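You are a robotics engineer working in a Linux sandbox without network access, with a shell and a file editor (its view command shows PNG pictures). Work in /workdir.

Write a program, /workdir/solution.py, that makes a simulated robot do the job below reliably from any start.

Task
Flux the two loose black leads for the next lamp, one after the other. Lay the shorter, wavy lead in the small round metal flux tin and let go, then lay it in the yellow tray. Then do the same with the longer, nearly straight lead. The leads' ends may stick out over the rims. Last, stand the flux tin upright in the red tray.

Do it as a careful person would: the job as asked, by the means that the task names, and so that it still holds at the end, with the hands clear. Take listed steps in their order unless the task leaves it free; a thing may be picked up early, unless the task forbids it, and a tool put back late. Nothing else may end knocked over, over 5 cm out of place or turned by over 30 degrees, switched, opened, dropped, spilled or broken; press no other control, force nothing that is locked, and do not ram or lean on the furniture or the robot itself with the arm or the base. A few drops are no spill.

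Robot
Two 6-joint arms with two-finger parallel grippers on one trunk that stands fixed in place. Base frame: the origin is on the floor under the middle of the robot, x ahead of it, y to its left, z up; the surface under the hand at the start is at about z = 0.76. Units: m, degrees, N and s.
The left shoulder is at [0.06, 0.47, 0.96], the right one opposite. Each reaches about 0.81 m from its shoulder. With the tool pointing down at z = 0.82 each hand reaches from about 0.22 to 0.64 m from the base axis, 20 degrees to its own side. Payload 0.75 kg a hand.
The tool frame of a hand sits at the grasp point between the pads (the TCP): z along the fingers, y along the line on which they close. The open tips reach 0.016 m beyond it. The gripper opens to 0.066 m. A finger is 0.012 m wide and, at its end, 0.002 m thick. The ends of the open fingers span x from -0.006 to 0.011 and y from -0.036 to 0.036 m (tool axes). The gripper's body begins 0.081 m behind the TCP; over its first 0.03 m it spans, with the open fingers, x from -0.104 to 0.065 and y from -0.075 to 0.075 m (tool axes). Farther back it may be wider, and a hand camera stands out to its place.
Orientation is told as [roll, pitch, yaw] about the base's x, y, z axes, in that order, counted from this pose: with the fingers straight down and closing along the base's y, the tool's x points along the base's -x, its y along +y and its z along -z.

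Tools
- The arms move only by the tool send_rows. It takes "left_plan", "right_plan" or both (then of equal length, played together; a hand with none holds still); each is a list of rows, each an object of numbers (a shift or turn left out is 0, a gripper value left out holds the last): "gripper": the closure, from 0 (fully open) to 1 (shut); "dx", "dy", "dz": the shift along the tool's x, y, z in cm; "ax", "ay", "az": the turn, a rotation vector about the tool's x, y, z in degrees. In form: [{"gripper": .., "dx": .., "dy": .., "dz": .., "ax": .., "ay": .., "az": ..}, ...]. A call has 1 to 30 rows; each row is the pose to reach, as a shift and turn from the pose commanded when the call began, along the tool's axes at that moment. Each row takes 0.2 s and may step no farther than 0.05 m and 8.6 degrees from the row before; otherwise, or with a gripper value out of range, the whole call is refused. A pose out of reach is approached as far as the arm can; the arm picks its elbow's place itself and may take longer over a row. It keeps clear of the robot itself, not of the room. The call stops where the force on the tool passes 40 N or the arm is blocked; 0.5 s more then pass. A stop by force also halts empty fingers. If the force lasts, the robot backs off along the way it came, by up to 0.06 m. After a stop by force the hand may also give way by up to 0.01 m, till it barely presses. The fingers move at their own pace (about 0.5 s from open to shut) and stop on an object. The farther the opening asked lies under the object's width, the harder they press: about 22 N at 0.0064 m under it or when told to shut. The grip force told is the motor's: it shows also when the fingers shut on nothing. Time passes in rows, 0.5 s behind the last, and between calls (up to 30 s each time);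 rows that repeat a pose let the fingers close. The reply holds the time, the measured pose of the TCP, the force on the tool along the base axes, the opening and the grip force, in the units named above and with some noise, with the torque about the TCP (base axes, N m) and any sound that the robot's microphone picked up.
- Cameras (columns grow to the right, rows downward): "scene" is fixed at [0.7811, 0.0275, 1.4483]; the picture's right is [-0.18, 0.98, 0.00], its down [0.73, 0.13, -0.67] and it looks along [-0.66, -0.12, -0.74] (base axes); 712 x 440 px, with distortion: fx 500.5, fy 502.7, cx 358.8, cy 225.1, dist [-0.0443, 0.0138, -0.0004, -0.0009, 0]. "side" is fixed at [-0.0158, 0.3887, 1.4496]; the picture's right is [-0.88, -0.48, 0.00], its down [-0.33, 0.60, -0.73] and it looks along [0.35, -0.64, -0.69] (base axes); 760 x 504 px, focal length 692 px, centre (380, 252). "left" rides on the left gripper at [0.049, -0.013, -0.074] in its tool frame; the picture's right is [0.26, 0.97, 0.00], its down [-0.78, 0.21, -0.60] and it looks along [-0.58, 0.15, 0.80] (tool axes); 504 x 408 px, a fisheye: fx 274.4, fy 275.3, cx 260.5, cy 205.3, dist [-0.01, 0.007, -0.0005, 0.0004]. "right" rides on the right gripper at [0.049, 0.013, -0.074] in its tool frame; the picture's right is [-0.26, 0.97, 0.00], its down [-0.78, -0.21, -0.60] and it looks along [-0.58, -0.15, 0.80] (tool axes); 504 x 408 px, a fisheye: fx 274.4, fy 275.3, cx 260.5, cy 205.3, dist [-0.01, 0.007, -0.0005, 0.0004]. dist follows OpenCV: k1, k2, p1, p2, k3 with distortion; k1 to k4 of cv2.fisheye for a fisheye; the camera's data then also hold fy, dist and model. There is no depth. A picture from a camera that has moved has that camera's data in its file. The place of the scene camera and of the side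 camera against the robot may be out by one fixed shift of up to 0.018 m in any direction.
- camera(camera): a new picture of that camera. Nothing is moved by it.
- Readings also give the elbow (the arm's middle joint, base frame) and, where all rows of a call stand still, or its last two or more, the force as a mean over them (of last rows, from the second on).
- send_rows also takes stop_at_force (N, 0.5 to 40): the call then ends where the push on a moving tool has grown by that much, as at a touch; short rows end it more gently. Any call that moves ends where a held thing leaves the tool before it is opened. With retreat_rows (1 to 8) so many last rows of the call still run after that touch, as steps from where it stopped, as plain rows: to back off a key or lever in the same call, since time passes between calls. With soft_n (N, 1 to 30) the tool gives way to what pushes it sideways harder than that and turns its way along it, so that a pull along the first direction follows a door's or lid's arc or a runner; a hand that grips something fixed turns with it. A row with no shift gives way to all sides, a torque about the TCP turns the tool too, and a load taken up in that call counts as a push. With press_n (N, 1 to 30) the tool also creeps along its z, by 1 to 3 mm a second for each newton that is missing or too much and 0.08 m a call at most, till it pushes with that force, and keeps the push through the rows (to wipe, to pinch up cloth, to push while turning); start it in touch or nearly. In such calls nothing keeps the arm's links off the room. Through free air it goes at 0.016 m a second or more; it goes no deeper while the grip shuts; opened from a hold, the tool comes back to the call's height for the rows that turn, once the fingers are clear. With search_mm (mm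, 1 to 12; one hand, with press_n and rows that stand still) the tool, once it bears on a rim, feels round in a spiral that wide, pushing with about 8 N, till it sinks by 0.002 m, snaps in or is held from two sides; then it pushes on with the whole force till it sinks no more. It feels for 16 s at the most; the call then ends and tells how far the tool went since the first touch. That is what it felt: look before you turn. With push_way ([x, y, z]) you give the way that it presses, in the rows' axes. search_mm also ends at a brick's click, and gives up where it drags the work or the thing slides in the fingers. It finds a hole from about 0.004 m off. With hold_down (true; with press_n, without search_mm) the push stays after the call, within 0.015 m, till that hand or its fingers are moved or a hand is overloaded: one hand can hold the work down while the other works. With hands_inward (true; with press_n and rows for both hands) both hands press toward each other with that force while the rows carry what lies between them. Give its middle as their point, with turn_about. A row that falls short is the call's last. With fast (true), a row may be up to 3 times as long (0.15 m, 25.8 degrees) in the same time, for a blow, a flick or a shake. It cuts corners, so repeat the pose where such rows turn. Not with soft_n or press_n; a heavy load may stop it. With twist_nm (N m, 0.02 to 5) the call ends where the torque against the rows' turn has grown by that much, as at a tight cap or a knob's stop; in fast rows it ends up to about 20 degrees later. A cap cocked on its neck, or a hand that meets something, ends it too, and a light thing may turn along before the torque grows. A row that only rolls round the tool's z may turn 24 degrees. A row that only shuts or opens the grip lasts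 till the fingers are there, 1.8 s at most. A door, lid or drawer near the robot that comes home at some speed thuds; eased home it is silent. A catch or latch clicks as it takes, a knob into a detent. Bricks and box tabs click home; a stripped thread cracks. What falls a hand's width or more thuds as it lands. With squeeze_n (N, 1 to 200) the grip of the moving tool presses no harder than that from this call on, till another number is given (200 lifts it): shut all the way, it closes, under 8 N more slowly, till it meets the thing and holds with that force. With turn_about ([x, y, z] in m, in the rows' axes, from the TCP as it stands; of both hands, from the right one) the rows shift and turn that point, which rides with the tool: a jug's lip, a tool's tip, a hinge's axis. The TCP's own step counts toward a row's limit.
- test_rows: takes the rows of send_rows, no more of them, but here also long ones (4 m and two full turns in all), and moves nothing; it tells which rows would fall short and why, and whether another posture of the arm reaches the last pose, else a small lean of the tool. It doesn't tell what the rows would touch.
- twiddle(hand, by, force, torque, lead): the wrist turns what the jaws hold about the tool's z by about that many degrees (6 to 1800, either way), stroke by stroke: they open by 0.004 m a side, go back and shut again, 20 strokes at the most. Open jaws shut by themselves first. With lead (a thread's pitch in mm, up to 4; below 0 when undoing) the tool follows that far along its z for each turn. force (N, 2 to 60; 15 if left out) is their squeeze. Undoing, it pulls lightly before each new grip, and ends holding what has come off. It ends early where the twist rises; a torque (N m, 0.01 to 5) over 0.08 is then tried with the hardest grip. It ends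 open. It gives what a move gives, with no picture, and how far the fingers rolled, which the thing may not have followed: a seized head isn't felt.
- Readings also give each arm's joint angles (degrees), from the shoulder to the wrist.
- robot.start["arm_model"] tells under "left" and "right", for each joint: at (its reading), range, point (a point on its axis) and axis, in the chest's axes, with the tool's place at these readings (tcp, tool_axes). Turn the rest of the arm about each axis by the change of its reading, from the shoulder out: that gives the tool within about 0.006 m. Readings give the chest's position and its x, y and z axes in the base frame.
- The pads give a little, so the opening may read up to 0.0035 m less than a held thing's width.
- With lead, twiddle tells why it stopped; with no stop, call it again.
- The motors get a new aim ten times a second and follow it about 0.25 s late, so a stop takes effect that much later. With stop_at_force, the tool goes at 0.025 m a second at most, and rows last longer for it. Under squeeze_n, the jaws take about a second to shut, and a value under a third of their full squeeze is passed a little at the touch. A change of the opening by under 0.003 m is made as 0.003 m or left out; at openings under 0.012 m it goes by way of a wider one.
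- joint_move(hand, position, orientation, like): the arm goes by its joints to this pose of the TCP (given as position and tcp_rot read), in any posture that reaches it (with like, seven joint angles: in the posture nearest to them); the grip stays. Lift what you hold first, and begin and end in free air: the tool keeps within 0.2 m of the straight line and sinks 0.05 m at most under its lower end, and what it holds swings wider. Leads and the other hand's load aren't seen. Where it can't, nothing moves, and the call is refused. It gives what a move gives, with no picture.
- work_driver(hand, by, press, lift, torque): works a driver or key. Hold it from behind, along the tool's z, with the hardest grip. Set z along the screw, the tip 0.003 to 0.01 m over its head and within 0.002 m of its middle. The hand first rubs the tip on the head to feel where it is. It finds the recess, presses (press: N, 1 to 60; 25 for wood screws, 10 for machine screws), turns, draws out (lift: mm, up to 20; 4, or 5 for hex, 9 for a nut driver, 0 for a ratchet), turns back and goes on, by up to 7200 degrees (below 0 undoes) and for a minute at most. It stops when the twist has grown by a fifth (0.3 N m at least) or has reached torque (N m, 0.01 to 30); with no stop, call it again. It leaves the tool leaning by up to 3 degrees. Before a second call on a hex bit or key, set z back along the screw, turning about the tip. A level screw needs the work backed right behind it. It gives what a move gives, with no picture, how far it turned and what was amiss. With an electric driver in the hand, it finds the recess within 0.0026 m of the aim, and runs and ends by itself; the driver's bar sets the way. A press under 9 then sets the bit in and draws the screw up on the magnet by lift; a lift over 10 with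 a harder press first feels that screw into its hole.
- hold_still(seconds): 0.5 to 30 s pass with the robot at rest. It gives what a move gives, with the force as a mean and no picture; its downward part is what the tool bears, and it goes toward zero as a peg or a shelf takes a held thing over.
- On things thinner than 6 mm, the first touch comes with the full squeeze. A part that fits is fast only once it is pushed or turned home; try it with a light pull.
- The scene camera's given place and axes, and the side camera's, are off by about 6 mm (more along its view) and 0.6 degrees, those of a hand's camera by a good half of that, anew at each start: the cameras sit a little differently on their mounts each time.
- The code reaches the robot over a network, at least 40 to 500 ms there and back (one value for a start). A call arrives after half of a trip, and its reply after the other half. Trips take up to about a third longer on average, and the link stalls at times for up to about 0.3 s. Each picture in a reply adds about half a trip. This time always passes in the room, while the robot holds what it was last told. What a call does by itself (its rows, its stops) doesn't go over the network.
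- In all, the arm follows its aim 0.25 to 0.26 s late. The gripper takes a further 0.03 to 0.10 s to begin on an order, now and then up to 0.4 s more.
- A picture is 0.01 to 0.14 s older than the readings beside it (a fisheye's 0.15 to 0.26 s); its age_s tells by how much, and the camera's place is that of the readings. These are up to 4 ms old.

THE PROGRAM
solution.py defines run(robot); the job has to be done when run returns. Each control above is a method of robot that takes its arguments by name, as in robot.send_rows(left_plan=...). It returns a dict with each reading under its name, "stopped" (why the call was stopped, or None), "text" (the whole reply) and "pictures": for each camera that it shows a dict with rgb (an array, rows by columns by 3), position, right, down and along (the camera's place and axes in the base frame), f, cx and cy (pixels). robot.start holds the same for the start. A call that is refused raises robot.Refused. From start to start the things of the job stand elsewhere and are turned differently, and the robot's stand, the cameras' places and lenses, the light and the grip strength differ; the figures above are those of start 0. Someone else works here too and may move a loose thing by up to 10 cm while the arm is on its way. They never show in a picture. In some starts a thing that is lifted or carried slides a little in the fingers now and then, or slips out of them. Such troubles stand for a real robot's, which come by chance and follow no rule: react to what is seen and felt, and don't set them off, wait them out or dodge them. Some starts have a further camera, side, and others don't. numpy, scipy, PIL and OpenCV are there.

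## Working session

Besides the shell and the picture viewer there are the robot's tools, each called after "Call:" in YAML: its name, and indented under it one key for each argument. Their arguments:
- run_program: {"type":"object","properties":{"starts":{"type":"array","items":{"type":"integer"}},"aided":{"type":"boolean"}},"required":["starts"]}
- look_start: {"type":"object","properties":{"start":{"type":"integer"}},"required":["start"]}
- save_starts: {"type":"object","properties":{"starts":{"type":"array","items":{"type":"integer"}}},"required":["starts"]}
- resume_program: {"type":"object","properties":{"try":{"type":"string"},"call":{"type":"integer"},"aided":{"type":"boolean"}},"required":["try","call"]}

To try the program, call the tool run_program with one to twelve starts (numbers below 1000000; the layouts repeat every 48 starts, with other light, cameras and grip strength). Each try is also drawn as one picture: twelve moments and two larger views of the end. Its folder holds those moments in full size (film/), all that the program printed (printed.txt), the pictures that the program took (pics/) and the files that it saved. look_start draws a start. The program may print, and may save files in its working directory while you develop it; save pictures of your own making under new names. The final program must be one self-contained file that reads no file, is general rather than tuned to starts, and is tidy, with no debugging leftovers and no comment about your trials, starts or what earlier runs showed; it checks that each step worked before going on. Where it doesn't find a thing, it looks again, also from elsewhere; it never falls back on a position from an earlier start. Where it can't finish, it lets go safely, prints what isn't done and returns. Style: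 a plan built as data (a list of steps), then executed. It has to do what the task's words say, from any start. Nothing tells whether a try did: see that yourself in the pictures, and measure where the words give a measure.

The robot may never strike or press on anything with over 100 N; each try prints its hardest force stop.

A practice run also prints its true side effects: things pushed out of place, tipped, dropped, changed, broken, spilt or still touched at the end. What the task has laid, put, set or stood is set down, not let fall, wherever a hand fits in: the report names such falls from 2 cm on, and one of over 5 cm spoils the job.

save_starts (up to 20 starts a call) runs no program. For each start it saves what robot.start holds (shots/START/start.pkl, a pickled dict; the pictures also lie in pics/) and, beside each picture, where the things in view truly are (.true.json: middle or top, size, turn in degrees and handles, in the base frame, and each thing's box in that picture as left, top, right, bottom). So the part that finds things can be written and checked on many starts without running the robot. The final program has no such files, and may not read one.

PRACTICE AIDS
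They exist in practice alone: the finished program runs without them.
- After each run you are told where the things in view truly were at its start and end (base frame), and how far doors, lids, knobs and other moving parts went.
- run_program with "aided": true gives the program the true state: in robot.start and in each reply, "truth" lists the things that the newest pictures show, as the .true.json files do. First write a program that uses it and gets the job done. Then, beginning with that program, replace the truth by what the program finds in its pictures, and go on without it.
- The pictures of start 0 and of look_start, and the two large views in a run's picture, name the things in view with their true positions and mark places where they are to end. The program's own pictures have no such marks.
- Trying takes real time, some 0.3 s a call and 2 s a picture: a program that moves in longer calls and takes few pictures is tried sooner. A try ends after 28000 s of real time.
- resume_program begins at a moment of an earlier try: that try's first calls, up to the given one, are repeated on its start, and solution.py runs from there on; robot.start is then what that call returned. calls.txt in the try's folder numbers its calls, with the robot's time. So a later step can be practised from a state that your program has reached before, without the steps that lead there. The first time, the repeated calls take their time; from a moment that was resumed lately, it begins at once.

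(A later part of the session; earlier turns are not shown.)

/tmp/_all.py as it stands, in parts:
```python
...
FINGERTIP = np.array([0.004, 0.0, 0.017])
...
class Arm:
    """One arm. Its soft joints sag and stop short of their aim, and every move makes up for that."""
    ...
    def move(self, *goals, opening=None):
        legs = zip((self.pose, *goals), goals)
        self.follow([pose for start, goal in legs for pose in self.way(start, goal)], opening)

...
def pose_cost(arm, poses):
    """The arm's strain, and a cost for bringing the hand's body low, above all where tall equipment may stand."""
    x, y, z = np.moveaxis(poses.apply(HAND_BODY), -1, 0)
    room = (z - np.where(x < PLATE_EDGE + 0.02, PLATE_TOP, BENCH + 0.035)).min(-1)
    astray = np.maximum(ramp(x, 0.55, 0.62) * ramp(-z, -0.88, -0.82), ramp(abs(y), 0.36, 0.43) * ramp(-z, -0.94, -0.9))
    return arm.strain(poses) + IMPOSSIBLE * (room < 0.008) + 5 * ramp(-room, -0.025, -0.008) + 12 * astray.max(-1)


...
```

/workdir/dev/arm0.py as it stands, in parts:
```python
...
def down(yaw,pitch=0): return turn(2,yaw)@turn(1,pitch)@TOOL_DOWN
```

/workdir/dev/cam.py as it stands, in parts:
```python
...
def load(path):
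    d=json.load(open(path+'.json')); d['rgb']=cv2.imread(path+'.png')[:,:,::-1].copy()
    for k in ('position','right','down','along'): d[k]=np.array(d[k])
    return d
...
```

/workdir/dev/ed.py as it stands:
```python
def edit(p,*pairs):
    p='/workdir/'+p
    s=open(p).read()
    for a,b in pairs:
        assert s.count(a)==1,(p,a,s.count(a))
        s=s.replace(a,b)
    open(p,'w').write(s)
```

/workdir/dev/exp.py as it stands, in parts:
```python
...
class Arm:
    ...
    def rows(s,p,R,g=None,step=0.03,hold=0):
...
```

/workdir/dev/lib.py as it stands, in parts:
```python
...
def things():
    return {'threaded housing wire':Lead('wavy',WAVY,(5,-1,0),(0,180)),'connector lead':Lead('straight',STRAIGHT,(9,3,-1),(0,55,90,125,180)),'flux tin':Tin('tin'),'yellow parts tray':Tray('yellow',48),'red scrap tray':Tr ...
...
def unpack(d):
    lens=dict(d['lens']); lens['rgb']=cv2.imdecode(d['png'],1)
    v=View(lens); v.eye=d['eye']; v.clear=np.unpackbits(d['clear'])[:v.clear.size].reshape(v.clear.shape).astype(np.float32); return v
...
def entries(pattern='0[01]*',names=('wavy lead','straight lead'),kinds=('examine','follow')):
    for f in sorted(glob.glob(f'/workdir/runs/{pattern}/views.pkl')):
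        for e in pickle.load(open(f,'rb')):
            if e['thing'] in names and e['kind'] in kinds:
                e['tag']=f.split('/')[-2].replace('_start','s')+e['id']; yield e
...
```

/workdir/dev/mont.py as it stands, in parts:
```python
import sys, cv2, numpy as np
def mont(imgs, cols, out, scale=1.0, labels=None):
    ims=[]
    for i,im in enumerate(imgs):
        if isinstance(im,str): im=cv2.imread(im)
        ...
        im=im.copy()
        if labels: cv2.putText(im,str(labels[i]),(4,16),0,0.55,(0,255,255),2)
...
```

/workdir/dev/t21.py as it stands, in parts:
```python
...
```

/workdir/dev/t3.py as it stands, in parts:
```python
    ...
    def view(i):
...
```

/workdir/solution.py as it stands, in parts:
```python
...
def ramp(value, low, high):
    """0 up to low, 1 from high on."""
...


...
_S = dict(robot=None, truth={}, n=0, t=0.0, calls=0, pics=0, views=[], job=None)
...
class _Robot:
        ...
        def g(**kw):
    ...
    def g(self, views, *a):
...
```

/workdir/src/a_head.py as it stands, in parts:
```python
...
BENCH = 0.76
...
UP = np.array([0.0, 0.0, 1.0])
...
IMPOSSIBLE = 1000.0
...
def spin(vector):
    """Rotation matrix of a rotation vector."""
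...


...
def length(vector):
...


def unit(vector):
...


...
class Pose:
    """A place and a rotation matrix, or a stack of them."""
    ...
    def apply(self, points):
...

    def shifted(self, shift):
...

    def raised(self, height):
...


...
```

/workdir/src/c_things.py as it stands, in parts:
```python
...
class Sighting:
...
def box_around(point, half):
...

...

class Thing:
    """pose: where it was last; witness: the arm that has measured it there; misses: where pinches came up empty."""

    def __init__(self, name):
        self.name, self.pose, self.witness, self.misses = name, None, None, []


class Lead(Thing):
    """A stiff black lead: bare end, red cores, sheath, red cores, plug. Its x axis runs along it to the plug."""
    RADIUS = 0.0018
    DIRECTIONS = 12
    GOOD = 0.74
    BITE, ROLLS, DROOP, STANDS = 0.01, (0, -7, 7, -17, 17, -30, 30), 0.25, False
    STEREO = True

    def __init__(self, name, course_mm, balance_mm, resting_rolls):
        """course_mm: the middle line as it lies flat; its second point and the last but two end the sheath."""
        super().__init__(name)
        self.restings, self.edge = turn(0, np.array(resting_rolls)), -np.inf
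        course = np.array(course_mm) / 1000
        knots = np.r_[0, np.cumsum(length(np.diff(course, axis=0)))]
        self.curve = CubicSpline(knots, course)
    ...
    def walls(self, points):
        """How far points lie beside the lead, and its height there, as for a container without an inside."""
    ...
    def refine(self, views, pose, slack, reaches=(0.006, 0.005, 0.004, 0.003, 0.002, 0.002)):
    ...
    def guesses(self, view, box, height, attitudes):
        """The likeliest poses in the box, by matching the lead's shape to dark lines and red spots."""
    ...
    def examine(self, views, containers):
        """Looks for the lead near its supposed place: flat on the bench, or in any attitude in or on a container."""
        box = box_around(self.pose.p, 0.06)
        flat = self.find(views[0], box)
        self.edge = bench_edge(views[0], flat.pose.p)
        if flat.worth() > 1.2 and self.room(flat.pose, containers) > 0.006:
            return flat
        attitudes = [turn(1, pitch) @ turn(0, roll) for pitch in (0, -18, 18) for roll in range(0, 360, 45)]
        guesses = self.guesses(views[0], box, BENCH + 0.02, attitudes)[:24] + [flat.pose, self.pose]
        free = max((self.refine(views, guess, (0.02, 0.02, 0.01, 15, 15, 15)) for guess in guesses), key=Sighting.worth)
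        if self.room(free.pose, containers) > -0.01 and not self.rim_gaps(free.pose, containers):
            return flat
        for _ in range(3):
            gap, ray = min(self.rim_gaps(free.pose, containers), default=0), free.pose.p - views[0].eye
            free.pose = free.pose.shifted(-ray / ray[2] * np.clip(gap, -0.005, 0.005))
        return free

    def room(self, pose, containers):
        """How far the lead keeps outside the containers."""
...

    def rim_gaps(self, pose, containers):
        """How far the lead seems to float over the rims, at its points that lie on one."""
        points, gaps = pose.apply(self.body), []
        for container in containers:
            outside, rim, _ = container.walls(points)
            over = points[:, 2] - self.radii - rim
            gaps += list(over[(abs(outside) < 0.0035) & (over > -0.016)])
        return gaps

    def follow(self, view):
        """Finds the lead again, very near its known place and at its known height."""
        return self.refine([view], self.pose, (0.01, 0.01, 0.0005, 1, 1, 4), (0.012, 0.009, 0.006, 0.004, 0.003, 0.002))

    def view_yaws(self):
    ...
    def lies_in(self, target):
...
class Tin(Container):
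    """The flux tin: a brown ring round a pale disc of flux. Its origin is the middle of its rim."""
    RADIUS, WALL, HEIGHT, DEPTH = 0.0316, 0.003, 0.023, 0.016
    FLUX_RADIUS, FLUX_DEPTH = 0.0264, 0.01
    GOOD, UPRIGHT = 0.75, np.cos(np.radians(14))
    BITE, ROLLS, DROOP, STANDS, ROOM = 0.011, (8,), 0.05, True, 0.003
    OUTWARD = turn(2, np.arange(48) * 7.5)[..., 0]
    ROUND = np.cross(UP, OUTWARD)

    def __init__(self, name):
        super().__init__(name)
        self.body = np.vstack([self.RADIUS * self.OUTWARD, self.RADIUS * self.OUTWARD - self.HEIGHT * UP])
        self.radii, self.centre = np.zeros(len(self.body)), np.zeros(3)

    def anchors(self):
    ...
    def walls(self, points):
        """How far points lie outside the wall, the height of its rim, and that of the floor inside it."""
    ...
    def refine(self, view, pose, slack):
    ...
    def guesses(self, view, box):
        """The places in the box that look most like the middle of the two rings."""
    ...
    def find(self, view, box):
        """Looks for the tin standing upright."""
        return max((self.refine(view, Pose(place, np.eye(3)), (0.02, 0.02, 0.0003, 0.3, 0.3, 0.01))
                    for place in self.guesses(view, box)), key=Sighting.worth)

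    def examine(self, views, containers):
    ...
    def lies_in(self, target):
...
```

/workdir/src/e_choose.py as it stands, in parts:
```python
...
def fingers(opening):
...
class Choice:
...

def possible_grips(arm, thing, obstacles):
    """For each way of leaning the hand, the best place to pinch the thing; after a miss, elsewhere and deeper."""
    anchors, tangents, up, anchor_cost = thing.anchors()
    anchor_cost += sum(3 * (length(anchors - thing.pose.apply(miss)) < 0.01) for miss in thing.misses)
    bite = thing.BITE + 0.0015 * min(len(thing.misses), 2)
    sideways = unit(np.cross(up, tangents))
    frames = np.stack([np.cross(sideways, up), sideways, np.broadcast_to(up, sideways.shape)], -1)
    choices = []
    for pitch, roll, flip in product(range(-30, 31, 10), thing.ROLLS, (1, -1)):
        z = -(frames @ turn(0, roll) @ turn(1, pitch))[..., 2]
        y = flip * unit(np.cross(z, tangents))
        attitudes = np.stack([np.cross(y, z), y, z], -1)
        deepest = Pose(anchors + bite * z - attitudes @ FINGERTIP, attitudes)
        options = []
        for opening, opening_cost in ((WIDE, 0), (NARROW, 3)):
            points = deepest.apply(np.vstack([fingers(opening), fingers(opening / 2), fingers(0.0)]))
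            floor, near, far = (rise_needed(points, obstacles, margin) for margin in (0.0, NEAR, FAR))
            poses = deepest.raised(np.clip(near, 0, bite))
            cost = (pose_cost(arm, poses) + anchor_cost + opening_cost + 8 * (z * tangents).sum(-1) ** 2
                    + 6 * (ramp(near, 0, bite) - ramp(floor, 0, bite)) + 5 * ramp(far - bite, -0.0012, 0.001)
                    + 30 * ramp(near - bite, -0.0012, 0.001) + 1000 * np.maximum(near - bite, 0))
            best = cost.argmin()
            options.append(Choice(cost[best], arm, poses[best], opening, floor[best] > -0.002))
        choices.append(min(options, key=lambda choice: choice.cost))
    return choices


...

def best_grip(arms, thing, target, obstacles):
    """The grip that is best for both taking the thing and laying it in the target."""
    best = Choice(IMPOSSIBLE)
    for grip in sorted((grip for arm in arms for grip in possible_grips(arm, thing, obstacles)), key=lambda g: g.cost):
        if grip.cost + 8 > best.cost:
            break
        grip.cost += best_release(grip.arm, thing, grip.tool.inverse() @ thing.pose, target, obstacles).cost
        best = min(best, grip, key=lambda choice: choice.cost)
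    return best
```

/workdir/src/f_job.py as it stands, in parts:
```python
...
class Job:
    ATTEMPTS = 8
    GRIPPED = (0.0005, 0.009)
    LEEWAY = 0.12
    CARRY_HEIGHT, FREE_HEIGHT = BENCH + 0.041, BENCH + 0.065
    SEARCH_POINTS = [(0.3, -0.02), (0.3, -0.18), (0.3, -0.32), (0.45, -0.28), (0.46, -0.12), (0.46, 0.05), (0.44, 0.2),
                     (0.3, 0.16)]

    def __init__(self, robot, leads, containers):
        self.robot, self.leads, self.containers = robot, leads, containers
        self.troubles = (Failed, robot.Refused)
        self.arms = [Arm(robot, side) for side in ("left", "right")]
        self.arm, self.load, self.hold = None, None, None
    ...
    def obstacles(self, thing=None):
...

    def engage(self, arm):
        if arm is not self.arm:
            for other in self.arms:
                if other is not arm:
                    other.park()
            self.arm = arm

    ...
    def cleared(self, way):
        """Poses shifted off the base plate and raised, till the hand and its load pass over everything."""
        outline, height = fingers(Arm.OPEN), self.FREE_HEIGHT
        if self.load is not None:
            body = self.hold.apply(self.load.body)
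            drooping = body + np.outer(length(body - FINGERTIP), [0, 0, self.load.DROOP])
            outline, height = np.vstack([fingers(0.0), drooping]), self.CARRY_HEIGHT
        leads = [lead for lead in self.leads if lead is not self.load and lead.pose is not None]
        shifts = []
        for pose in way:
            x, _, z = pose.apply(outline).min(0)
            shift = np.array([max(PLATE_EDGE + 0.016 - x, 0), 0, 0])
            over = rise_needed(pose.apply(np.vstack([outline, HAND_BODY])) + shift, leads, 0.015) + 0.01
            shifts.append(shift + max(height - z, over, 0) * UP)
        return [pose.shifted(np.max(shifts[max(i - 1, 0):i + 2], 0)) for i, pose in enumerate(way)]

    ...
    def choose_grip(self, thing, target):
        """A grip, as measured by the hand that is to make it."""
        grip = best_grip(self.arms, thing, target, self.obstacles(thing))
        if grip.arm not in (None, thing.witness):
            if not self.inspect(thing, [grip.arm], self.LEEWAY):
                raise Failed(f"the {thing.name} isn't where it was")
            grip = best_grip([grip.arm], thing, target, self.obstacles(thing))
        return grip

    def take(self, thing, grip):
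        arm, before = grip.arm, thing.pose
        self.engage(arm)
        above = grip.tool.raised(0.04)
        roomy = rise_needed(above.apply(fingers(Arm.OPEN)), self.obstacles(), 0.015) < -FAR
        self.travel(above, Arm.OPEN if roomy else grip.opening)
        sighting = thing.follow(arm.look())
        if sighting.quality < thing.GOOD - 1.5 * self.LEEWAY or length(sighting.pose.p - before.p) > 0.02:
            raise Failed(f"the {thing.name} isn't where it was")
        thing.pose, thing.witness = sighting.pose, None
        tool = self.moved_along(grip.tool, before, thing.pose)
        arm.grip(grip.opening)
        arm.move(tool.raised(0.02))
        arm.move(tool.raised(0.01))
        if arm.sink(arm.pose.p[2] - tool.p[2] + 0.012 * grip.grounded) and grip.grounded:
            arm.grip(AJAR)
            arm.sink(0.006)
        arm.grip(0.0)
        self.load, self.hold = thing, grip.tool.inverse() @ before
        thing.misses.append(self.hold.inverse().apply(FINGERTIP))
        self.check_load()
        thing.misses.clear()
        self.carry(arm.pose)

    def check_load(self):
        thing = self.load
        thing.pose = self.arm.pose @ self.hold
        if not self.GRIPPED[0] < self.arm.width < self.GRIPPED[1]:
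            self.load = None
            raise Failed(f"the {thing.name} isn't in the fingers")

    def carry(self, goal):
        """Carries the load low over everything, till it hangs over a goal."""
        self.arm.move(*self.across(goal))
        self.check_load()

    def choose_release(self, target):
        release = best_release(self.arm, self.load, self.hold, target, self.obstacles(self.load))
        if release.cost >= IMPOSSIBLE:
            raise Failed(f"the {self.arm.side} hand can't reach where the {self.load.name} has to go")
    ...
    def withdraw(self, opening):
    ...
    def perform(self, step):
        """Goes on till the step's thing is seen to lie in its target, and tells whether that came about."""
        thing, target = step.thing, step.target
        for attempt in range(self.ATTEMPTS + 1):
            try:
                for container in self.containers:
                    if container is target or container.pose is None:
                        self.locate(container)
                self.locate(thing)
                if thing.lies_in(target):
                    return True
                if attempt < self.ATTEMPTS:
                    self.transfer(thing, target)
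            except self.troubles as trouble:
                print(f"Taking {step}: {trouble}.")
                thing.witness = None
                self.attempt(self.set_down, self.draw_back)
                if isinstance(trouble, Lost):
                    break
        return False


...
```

View /workdir/dev/m.png

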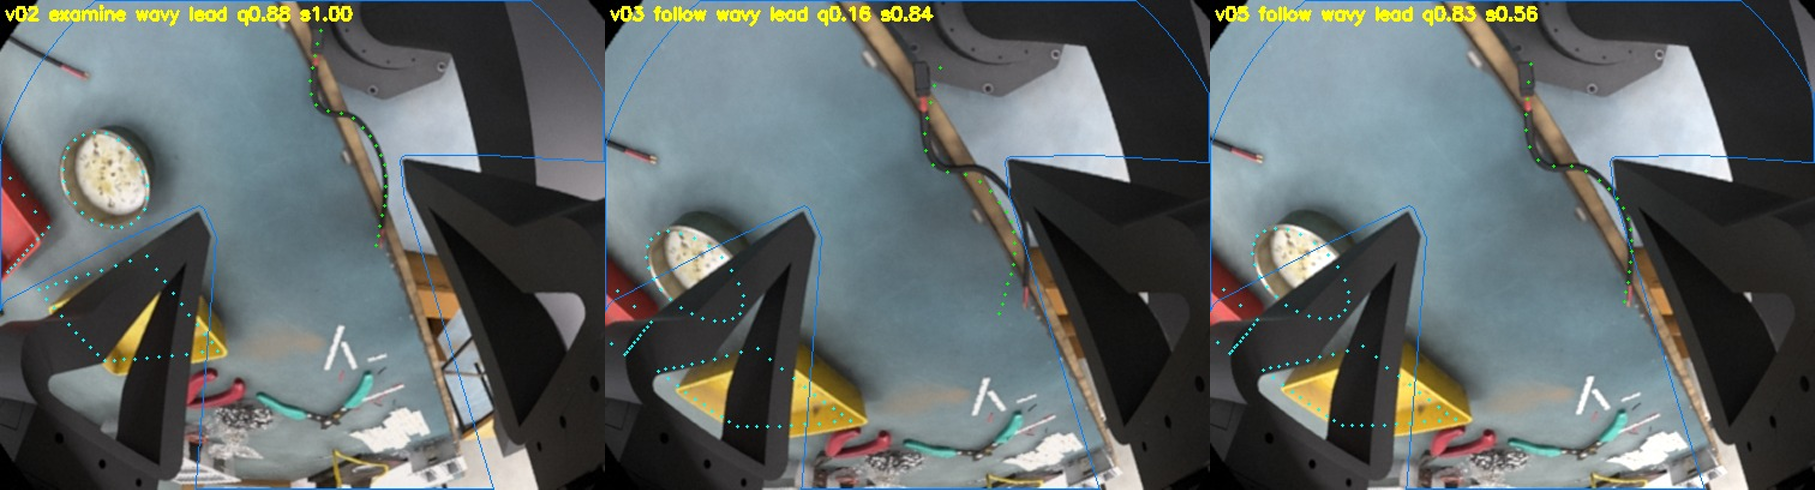

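```bash
cd /workdir/dev; cat > t25.py <<'E'
from lib import *
T=things(); th=T['flux tin']; rows=[]
for e in entries('01[0-9]*',names=('flux tin',)):
    t=e['truth'].get('flux tin')
    if t is None or t['tilt']>3: continue
    v=unpack(e['views'][0]); th.pose=Pose(*e['before']); box=box_around(th.pose.p,0.03 if e['kind']=='follow' else 0.06)
    if length(th.pose.p[:2]-t['centre'][:2])>0.03: continue
    r=[]
    for sz in (0.0003,0.003,0.01):
        s=max((th.refine(v,Pose(p,np.eye(3)),(0.02,0.02,sz,0.3,0.3,0.01)) for p in th.guesses(v,box)),key=Sighting.worth)
        r.append([s.quality,s.seen,*((s.pose.p-[*t['centre'][:2],t['foot_top_z'][1]])*1000)])
    rows.append((e['tag'],e['kind'],np.array(r)))
for kind in ('examine','follow'):
    A=np.array([r for _,k,r in rows if k==kind]); print(kind,len(A))
    for i in range(3):
        a=A[:,i]; print(' q pct',np.percentile(a[:,0],[0,2,10,50]).round(2),'xy err',np.percentile(length(a[:,2:4]),[50,90,100]).round(1),'z',np.percentile(a[:,4],[0,10,50,90,100]).round(1))
for tag,k,r in rows:
    if r[:,0].min()<0.8 or abs(r[2,4])>12: print(tag,k,' | '.join('%.2f s%.2f %.0f %.0f %.0f'%tuple(x) for x in r))
E
python t25.py
```

```text
examine 73
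 q pct [0.59 0.63 0.89 0.98] xy err [ 6.  11.3 15.1] z [-4.  -4.  -0.   0.1  0.1]
 q pct [0.86 0.89 0.96 0.98] xy err [ 5.9 11.7 15.1] z [-6.6 -1.6  1.1  4.9 10.7]
 q pct [0.87 0.89 0.95 0.98] xy err [ 6.2 11.8 15.1] z [-7.5 -1.2  1.4  6.2 13.6]
follow 110
 q pct [0.63 0.64 0.86 0.98] xy err [ 5.  12.5 16.4] z [-0.2 -0.1 -0.   0.1  0.1]
 q pct [0.9  0.91 0.94 0.98] xy err [ 5.  12.8 15.2] z [-8.6 -5.9 -0.4  2.4  7.7]
 q pct [0.9  0.91 0.94 0.98] xy err [ 5.  12.9 15.3] z [-9.2 -6.4 -0.4  2.7  8.6]
011s32v29 examine 0.61 s1.00 -1 -5 0 | 1.00 s1.00 -2 -5 11 | 0.99 s1.00 -3 -4 14
011s32v37 examine 0.59 s1.00 -0 -2 -4 | 0.99 s1.00 -4 -3 9 | 0.95 s1.00 -6 -2 13
011s32v38 examine 0.66 s1.00 -1 -6 -4 | 0.99 s0.96 -4 -8 8 | 0.99 s0.94 -5 -8 10
013s15v18 follow 0.64 s0.96 -10 9 -0 | 0.91 s1.00 -8 12 -8 | 0.91 s1.00 -8 12 -9
013s15v19 follow 0.71 s0.77 -9 10 -0 | 0.93 s0.79 -7 12 -7 | 0.95 s0.79 -7 12 -8
013s15v20 follow 0.75 s0.79 -8 11 -0 | 0.92 s0.81 -7 12 -7 | 0.93 s0.83 -7 12 -8
013s15v21 follow 0.71 s0.77 -8 10 -0 | 0.93 s0.81 -7 12 -7 | 0.94 s0.81 -7 12 -9
013s15v25 follow 0.65 s1.00 -10 12 -0 | 0.97 s1.00 -8 13 -8 | 0.97 s1.00 -8 13 -9
013s15v26 follow 0.75 s0.73 -6 11 -0 | 0.97 s0.75 -6 12 -7 | 0.98 s0.75 -6 12 -8
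013s15v27 follow 0.63 s0.96 -10 13 -0 | 0.98 s1.00 -7 13 -9 | 0.99 s1.00 -7 13 -9
013s15v28 follow 0.74 s0.75 -6 11 -0 | 0.97 s0.79 -6 12 -7 | 0.97 s0.79 -6 12 -8
013s15v32 follow 0.63 s0.96 -10 12 -0 | 0.95 s1.00 -8 13 -8 | 0.96 s1.00 -8 13 -9
013s15v33 follow 0.74 s0.77 -7 11 -0 | 0.98 s0.79 -6 12 -7 | 0.99 s0.81 -6 12 -8
013s15v34 follow 0.77 s0.73 -7 11 -0 | 0.96 s0.77 -6 12 -7 | 0.97 s0.77 -6 12 -8
```

```bash
cd /workdir; cp -r src /tmp/src_013; cd dev; cat > /tmp/e1.py <<'E'
import sys; sys.path.insert(0,'/workdir/dev')
from ed import edit
edit('src/c_things.py',
('''class Thing:
    """pose: where it was last; witness: the arm that has measured it there; misses: where pinches came up empty."""

    def __init__(self, name):
        self.name, self.pose, self.witness, self.misses = name, None, None, []
''','''class Thing:
    """What is known of a thing."""

    def __init__(self, name):
        self.name = name
        self.pose = None  # Where it was last.
        self.witness = None  # The arm whose camera has measured it there.
        self.misses = []  # Where on it pinches have come up empty.
        self.fallen = False  # Whether it slipped from the fingers, and hasn't been set down since.
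'''),
('''    BITE, ROLLS, DROOP, STANDS = 0.01, (0, -7, 7, -17, 17, -30, 30), 0.25, False
''','''    BITE, ROLLS, CLEARANCE, STANDS = 0.012, (0, -7, 7, -17, 17, -30, 30), 0.034, False
'''),
('''    BITE, ROLLS, DROOP, STANDS, ROOM = 0.011, (8,), 0.05, True, 0.003
''','''    BITE, ROLLS, CLEARANCE, STANDS, ROOM = 0.011, (8,), 0.042, True, 0.003
'''),
('''        if self.room(free.pose, containers) > -0.01 and not self.rim_gaps(free.pose, containers):
            return flat
        for _ in range(3):
            gap, ray = min(self.rim_gaps(free.pose, containers), default=0), free.pose.p - views[0].eye
''','''        if not self.gaps(free.pose, containers):
            return flat
        for _ in range(5):
            gap, ray = min(self.gaps(free.pose, containers), default=0), free.pose.p - views[0].eye
'''),
('''    def rim_gaps(self, pose, containers):
        """How far the lead seems to float over the rims, at its points that lie on one."""
        points, gaps = pose.apply(self.body), []
        for container in containers:
            outside, rim, _ = container.walls(points)
            over = points[:, 2] - self.radii - rim
            gaps += list(over[(abs(outside) < 0.0035) & (over > -0.016)])
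        return gaps
''','''    def gaps(self, pose, containers):
        """How far the lead seems to float over what bears it: the floor of a container that holds it all, or rims."""
        points, gaps = pose.apply(self.body), []
        underside = points[:, 2] - self.radii
        for container in containers:
            outside, rim, floor = container.walls(points)
            if outside.max() < 0.005:
                gaps.append(underside.min() - floor)
            else:
                borne = (outside.min() < -0.01) | (underside > rim - 0.016)
                gaps += list(underside[borne & (abs(outside) < 0.0035)] - rim)
        return gaps
'''),
('''        return self.refine([view], self.pose, (0.01, 0.01, 0.0005, 1, 1, 4), (0.012, 0.009, 0.006, 0.004, 0.003, 0.002))
''','''        across = unit(np.cross(UP, self.pose.R[:, 0]))
        return max((self.refine([view], self.pose.shifted(shift * across), (0.01, 0.01, 0.0005, 1, 1, 4),
                                (0.009, 0.007, 0.005, 0.004, 0.003, 0.002)) for shift in (0, -0.006, 0.006)),
                   key=Sighting.worth)
'''),
('''        """Looks for the tin standing upright."""
        return max((self.refine(view, Pose(place, np.eye(3)), (0.02, 0.02, 0.0003, 0.3, 0.3, 0.01))
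                    for place in self.guesses(view, box)), key=Sighting.worth)
''','''        """Looks for the tin standing upright; it may seem higher or lower, since a hand's pose is read roughly."""
        slack = (0.02, 0.02, 0.003 if view.fisheye else 0.0003, 0.3, 0.3, 0.01)
        sighting = max((self.refine(view, Pose(place, np.eye(3)), slack) for place in self.guesses(view, box)),
                       key=Sighting.worth)
        sighting.pose.p[2] = BENCH + self.HEIGHT
        return sighting
'''))
edit('src/e_choose.py',("bite = thing.BITE + 0.0015 * min(len(thing.misses), 2)","bite = thing.BITE + 0.002 * min(len(thing.misses), 2)"))
edit('src/f_job.py',
("CARRY_HEIGHT, FREE_HEIGHT = BENCH + 0.041, BENCH + 0.065","CARRY_HEIGHT, FREE_HEIGHT = BENCH + 0.045, BENCH + 0.065"),
('''        outline, height = fingers(Arm.OPEN), self.FREE_HEIGHT
        if self.load is not None:
            body = self.hold.apply(self.load.body)
            drooping = body + np.outer(length(body - FINGERTIP), [0, 0, self.load.DROOP])
            outline, height = np.vstack([fingers(0.0), drooping]), self.CARRY_HEIGHT
''','''        outline, height = fingers(Arm.OPEN), self.FREE_HEIGHT
        if self.load is not None:
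            outline, height = np.vstack([fingers(0.0), self.hold.apply(self.load.body)]), BENCH + self.load.CLEARANCE
'''))
E
cd /workdir; python /tmp/e1.py; cat dev/ed.py; grep -n "def cleared" -A18 src/f_job.py
```

```text
def edit(p,*pairs):
    p='/workdir/'+p
    s=open(p).read()
    for a,b in pairs:
        assert s.count(a)==1,(p,a,s.count(a))
        s=s.replace(a,b)
    open(p,'w').write(s)
48:    def cleared(self, way):
49-        """Poses shifted off the base plate and raised, till the hand and its load pass over everything."""
50-        outline, height = fingers(Arm.OPEN), self.FREE_HEIGHT
51-        if self.load is not None:
52-            outline, height = np.vstack([fingers(0.0), self.hold.apply(self.load.body)]), BENCH + self.load.CLEARANCE
53-        leads = [lead for lead in self.leads if lead is not self.load and lead.pose is not None]
54-        shifts = []
55-        for pose in way:
56-            x, _, z = pose.apply(outline).min(0)
57-            shift = np.array([max(PLATE_EDGE + 0.016 - x, 0), 0, 0])
58-            over = rise_needed(pose.apply(np.vstack([outline, HAND_BODY])) + shift, leads, 0.015) + 0.01
59-            shifts.append(shift + max(height - z, over, 0) * UP)
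60-        return [pose.shifted(np.max(shifts[max(i - 1, 0):i + 2], 0)) for i, pose in enumerate(way)]
61-
62-    def across(self, goal):
63-        return self.cleared([self.arm.pose] + self.arm.way(self.arm.pose, goal, stride=0.9))
64-
65-    def travel(self, goal, opening=Arm.OPEN):
66-        """Takes the empty hand up, across and down."""
```

```bash
cd /workdir; cat > /tmp/e2.py <<'E'
import sys; sys.path.insert(0,'/workdir/dev')
from ed import edit
edit('src/c_things.py',("0.012, (0, -7, 7, -17, 17, -30, 30), 0.034, False","0.012, (0, -7, 7, -17, 17, -30, 30), 0.039, False"),
("0.011, (8,), 0.042, True, 0.003","0.011, (8,), 0.043, True, 0.003"))
edit('src/f_job.py',
("CARRY_HEIGHT, FREE_HEIGHT = BENCH + 0.045, BENCH + 0.065","FREE_HEIGHT = BENCH + 0.065"),
('''        thing.misses.clear()
        self.carry(arm.pose)

    def check_load(self):
''','''        thing.misses.clear()
        thing.fallen = True
        self.lift()

    def lift(self):
        """Raises the load, and turns it level as far as the arm allows, so that it can be carried low."""
        start, along = self.arm.pose, self.load.pose.R[:, 0]
        tilt = np.degrees(np.cross(along, unit(along * [1, 1, 0])))
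        for part in (1.0, 0.5, 0.0):
            attitude = spin(part * tilt) @ start.R
            goal, = self.cleared([Pose(start.apply(FINGERTIP) - attitude @ FINGERTIP, attitude)])
            if pose_cost(self.arm, goal) < IMPOSSIBLE:
                break
        self.arm.move(start.raised(0.008), goal)
        self.check_load()

    def check_load(self):
'''),
('''        self.check_load()
        self.load = None
        self.withdraw(release.opening)
''','''        self.check_load()
        self.load.fallen = False
        self.load = None
        self.withdraw(release.opening)
'''),
('''                if thing.lies_in(target):
                    return True
''','''                if thing.lies_in(target) and (not thing.fallen or attempt > self.ATTEMPTS // 2):
                    return True
'''),
('''"""Goes on till the step's thing is seen to lie in its target, and tells whether that came about."""''',
 '''"""Goes on till the thing is seen to lie in its target, and tells whether that came about.

        What has merely fallen into its target is taken up again and set down.
        """'''))
E
python /tmp/e2.py; sed -i 's/\bfallen\b *= False  # Whether it slipped.*/lifted = False  # Whether it was taken up, and has not been set down since./' src/c_things.py; sed -i 's/\.fallen\b/.lifted/g' src/f_job.py; grep -n "lifted" src/*.py; cd dev; cat t13.py | head -40
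```

```text
src/c_things.py:35:        self.lifted = False  # Whether it was taken up, and has not been set down since.
src/f_job.py:187:        thing.lifted = True
src/f_job.py:246:        self.load.lifted = False
src/f_job.py:298:                if thing.lies_in(target) and (not thing.lifted or attempt > self.ATTEMPTS // 2):
from lib import *
T=things()
part=int(sys.argv[1]); pat=sys.argv[2] if len(sys.argv)>2 else '0[01]*'
for n,e in enumerate(entries(pat,kinds=('examine',))):
    if n%2!=part: continue
    th=T[TRUENAME[e['thing']]]; th.pose=Pose(*e['before']); views=[unpack(v) for v in e['views']]; cs=containers_of(e)
    s=th.examine(views,cs); ok=correct(e,s.pose); acc=s.quality>=th.GOOD and s.seen>0.3
    rpy=Rotation.from_matrix(s.pose.R).as_euler('xyz',degrees=True); dz=(s.pose.p[2]-e['after'][0][2])*1000
    if ok!=acc or (ok and (abs(dz)>3 or s.quality<0.85)):
        print(f"{e['tag']:10s} {e['thing'][0]} ok{int(ok)} q{s.quality:.2f} s{s.seen:.1f} z{s.pose.p[2]*1000-760:3.0f} dz{dz:3.0f} r{rpy[0]:4.0f} p{rpy[1]:3.0f}",flush=True)
```

```bash
cd /workdir/dev; (timeout 560 python t13.py 0 '01[123]*' > o1.txt &) ; timeout 560 python t13.py 1 '01[123]*' > o2.txt; sleep 15; cat o1.txt o2.txt | sort
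```

```text
011s10v03  w ok1 q0.85 s1.0 z  3 dz  0 r  -0 p  1
011s10v07  w ok0 q0.88 s0.4 z  3 dz  0 r  -0 p -0
011s10v41  w ok0 q0.88 s0.4 z  3 dz  0 r  -0 p -0
011s21v09  w ok1 q0.82 s1.0 z 29 dz  0 r  48 p 18
011s21v12  w ok1 q1.00 s1.0 z 10 dz -4 r  21 p  4
011s21v29  w ok1 q0.86 s1.0 z 10 dz-18 r  22 p  2
011s25v07  w ok1 q0.69 s1.0 z 28 dz  1 r  37 p 17
011s25v08  w ok1 q0.66 s1.0 z 27 dz  0 r  37 p 18
011s25v09  w ok1 q0.95 s1.0 z 39 dz 25 r -24 p 19
011s25v14  w ok1 q0.64 s1.0 z 20 dz -0 r-154 p  6
011s25v16  w ok1 q0.80 s1.0 z 19 dz  0 r-173 p 11
011s25v24  s ok1 q0.85 s1.0 z 36 dz  0 r -80 p -6
011s25v29  w ok0 q0.78 s1.0 z 38 dz -7 r  52 p -6
011s32v11  w ok1 q0.98 s1.0 z  7 dz -5 r  12 p  4
011s32v18  s ok1 q0.87 s1.0 z 23 dz -5 r  79 p  1
011s32v40  w ok1 q0.96 s1.0 z  8 dz-16 r  14 p  3
011s3v09   w ok1 q1.00 s1.0 z 10 dz  9 r  23 p  4
011s3v21   w ok1 q0.93 s1.0 z  9 dz  8 r   3 p -3
011s4v07   w ok1 q0.81 s1.0 z 28 dz  0 r  39 p 21
011s4v10   w ok1 q0.98 s1.0 z  9 dz -4 r   5 p  6
011s4v23   w ok1 q0.97 s1.0 z  9 dz  3 r  14 p  2
011s5v10   w ok1 q1.00 s1.0 z  9 dz  6 r  -3 p -4
011s5v24   w ok1 q0.96 s1.0 z 13 dz 13 r  12 p  9
011s5v25   s ok1 q0.75 s1.0 z 29 dz  0 r 105 p  2
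011s6v11   w ok1 q1.00 s1.0 z  7 dz  8 r  -0 p  1
011s6v17   s ok0 q0.92 s1.0 z 34 dz  8 r -66 p-13
011s6v34   s ok0 q0.85 s0.5 z  3 dz  0 r  -0 p -0
011s6v55   w ok1 q0.97 s1.0 z 12 dz 16 r -32 p -4
011s6v56   s ok1 q0.92 s1.0 z 24 dz 18 r 104 p  5
012s10v07  w ok1 q0.81 s1.0 z 28 dz  0 r  57 p 22
012s10v12  w ok1 q1.00 s1.0 z 10 dz  7 r  20 p  0
012s10v22  s ok1 q0.96 s1.0 z 43 dz 21 r -19 p 12
012s10v28  w ok1 q0.93 s1.0 z 16 dz 10 r   2 p-12
012s12v10  w ok1 q0.99 s1.0 z  8 dz-14 r  14 p  3
012s18v13  w ok1 q0.97 s1.0 z 12 dz  7 r  21 p -2
012s22v10  w ok1 q0.99 s1.0 z 12 dz  5 r  18 p -4
012s22v24  w ok0 q0.95 s0.8 z 36 dz  0 r-118 p -5
012s30v10  w ok1 q1.00 s1.0 z 15 dz  6 r  40 p 11
012s30v23  w ok1 q0.88 s1.0 z  9 dz  7 r  15 p  2
012s33v02  w ok1 q0.82 s1.0 z  2 dz  0 r  -1 p  5
012s33v11  w ok1 q0.98 s1.0 z 12 dz  9 r -11 p  5
012s33v27  w ok1 q0.98 s1.0 z 10 dz 12 r -15 p -1
012s6v10   w ok1 q1.00 s1.0 z  6 dz  7 r   1 p -0
012s6v20   s ok1 q0.69 s1.0 z  3 dz  0 r  90 p  0
012s6v28   w ok1 q0.99 s1.0 z 11 dz 12 r -17 p -1
012s7v25   w ok1 q0.93 s1.0 z  7 dz  7 r   6 p  4
012s7v26   s ok0 q0.84 s1.0 z 32 dz 11 r  63 p -9
013s10v26  w ok1 q0.78 s1.0 z  7 dz  0 r  -5 p -2
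013s10v27  s ok1 q0.74 s1.0 z 32 dz  0 r  82 p  2
013s11v09  w ok1 q1.00 s1.0 z 10 dz 10 r -17 p -1
013s11v21  w ok1 q1.00 s1.0 z  7 dz  3 r   3 p -0
013s11v22  s ok1 q0.85 s1.0 z 39 dz 20 r -60 p-13
013s13v10  w ok1 q1.00 s1.0 z  8 dz  4 r   7 p -0
013s13v24  w ok1 q0.99 s1.0 z  7 dz  4 r  10 p  4
013s14v10  w ok1 q1.00 s1.0 z 12 dz -7 r  28 p  9
013s14v29  w ok1 q0.94 s1.0 z 10 dz  5 r  27 p  7
013s15v10  w ok1 q0.94 s1.0 z 28 dz 17 r  32 p 18
013s15v15  w ok1 q0.99 s1.0 z 10 dz  9 r   1 p  6
013s15v46  w ok1 q0.95 s1.0 z 10 dz 11 r -21 p -6
013s8v10   w ok1 q1.00 s1.0 z  9 dz  6 r  15 p  1
013s9v11   w ok1 q0.99 s1.0 z  8 dz  4 r  -6 p -1
013s9v24   w ok1 q0.97 s1.0 z  9 dz  5 r  -5 p  2
```

```bash
cd /workdir; cat > /tmp/e3.py <<'E'
import sys; sys.path.insert(0,'/workdir/dev')
from ed import edit
edit('src/c_things.py',('''                borne = (outside.min() < -0.01) | (underside > rim - 0.016)
                gaps += list(underside[borne & (abs(outside) < 0.0035)] - rim)
''','''                crossing = (outside.min() < -0.01) & (np.convolve(outside > 0.005, np.ones(13), "same") > 0)
                gaps += list(underside[(abs(outside) < 0.0035) & (crossing | (underside > rim - 0.016))] - rim)
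'''))
E
python /tmp/e3.py; cd dev; python t21.py 012s10v22,013s11v22,011s6v17,012s7v26,011s25v09,011s6v56,013s15v10,012s22v24; python - <<'E'
import cv2,numpy as np
m=cv2.imread('/workdir/dev/m.png'); w=m.shape[1]//2
cv2.imwrite('/workdir/dev/m.png',np.vstack([m[:,:w],m[:,w:]]))
E
```

```text
011s25v09 0.95 [ 300. -165.  799.] [-24.  19. -54.] ([0.296, -0.168, 0.787], -47.0, 0, [0.76, 0.813])
011s6v17 0.92 [ 360. -148.  794.] [ -66.  -13. -115.] ([0.359, -0.123, 0.774], -102.0, 0, [0.76, 0.788])
011s6v56 0.92 [417.  49. 784.] [104.   5. -51.] ([0.41, 0.063, 0.78], 141.0, 0, [0.764, 0.796])
012s10v22 0.96 [491.  81. 782.] [ -19.   12. -180.] ([0.498, 0.089, 0.779], -165.0, 0, [0.763, 0.795])
012s22v24 0.95 [485.  27. 796.] [-118.   -5. -170.] ([0.485, 0.036, 0.769], -107.0, 0, [0.763, 0.775])
012s7v26 0.84 [439.  83. 792.] [ 63.  -9. 121.] ([0.424, 0.121, 0.786], -41.0, 0, [0.763, 0.809])
013s11v22 0.85 [453.   7. 779.] [-60. -13.  -8.] ([0.456, 0.008, 0.786], -173.0, 0, [0.763, 0.81])
013s15v10 0.94 [301. -61. 788.] [32. 18. 68.] ([0.303, -0.066, 0.785], 77.0, 0, [0.76, 0.81])
```

View /workdir/dev/m.png

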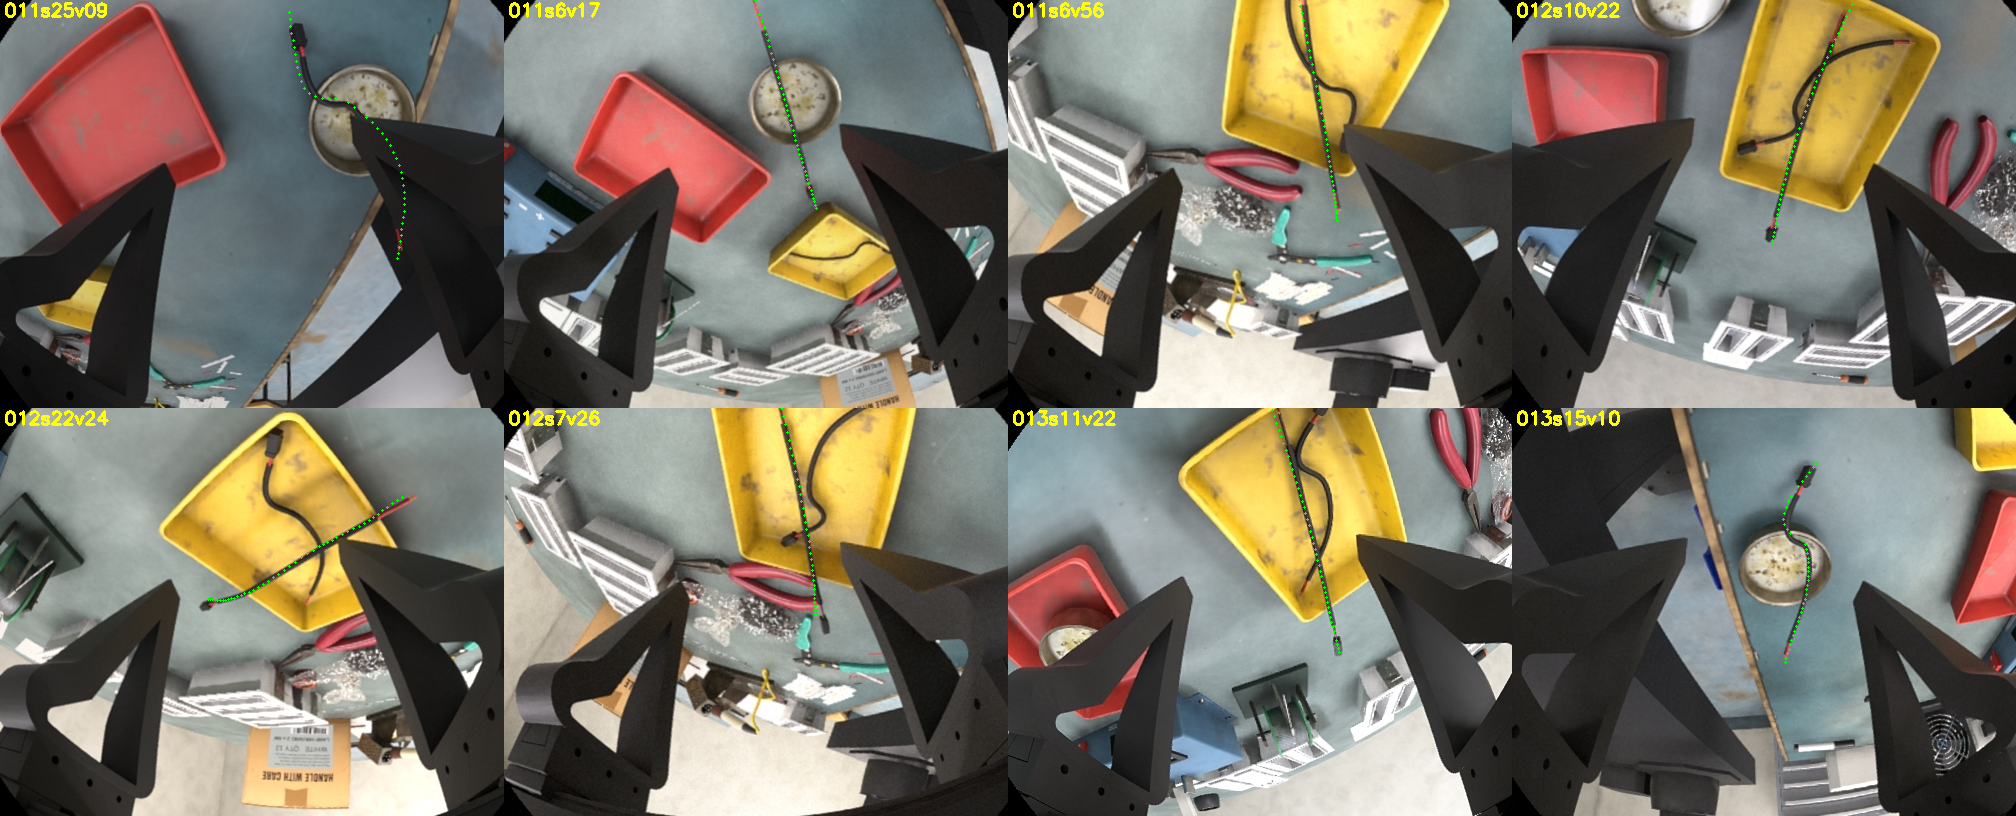

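```bash
cd /workdir; cat > /tmp/e4.py <<'E'
import sys; sys.path.insert(0,'/workdir/dev')
from ed import edit
edit('src/e_choose.py',
('def possible_grips(arm, thing, obstacles):','def possible_grips(arm, thing, obstacles, leads):'),
('''    bite = thing.BITE +''','''    anchor_cost += sum(12 * ramp(-lead.walls(anchors)[0], -0.02, -0.01) for lead in leads)
    bite = thing.BITE +'''),
('''def best_grip(arms, thing, target, obstacles):
    """The grip that is best for both taking the thing and laying it in the target."""
    best = Choice(IMPOSSIBLE)
    for grip in sorted((grip for arm in arms for grip in possible_grips(arm, thing, obstacles)), key=lambda g: g.cost):
''','''def best_grip(arms, thing, target, obstacles, leads):
    """The grip that is best for both taking the thing, clear of other leads, and laying it in the target."""
    best = Choice(IMPOSSIBLE)
    grips = [grip for arm in arms for grip in possible_grips(arm, thing, obstacles, leads)]
    for grip in sorted(grips, key=lambda choice: choice.cost):
'''))
edit('src/f_job.py',
('''    def engage(self, arm):''','''    def other_leads(self, thing):
        return [lead for lead in self.leads if lead is not thing and lead.pose is not None]

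    def engage(self, arm):'''),
('''        leads = [lead for lead in self.leads if lead is not self.load and lead.pose is not None]
        shifts = []
''','''        leads, shifts = self.other_leads(self.load), []
'''),
('''        grip = best_grip(self.arms, thing, target, self.obstacles(thing))
''','''        grip = best_grip(self.arms, thing, target, self.obstacles(thing), self.other_leads(thing))
'''),
('''            grip = best_grip([grip.arm], thing, target, self.obstacles(thing))
''','''            grip = best_grip([grip.arm], thing, target, self.obstacles(thing), self.other_leads(thing))
'''))
E
python /tmp/e4.py; cat dev/build.sh; cat > dev/stress.py <<'E'

# ---- stress: every step is done twice
_lay0 = Job.lay_down; _twice = set()
def _lay2(self, release):
    th = self.load; _lay0(self, release); key = (th.name, _S.get('step'))
    if key not in _twice: _twice.add(key); th.lifted = True
Job.lay_down = _lay2
_perf0 = Job.perform
def _perf2(self, step): _S['step'] = str(step); return _perf0(self, step)
Job.perform = _perf2
E
sh dev/build.sh; cat dev/stress.py >> solution.py; python -c "import solution"
```

```text
#!/bin/sh
cd /workdir
if [ "$1" = final ]; then cat src/[a-y]_*.py > solution.py; else cat src/[a-z]_*.py > solution.py; fi
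python -m py_compile solution.py && wc -l solution.py
1440 solution.py
```

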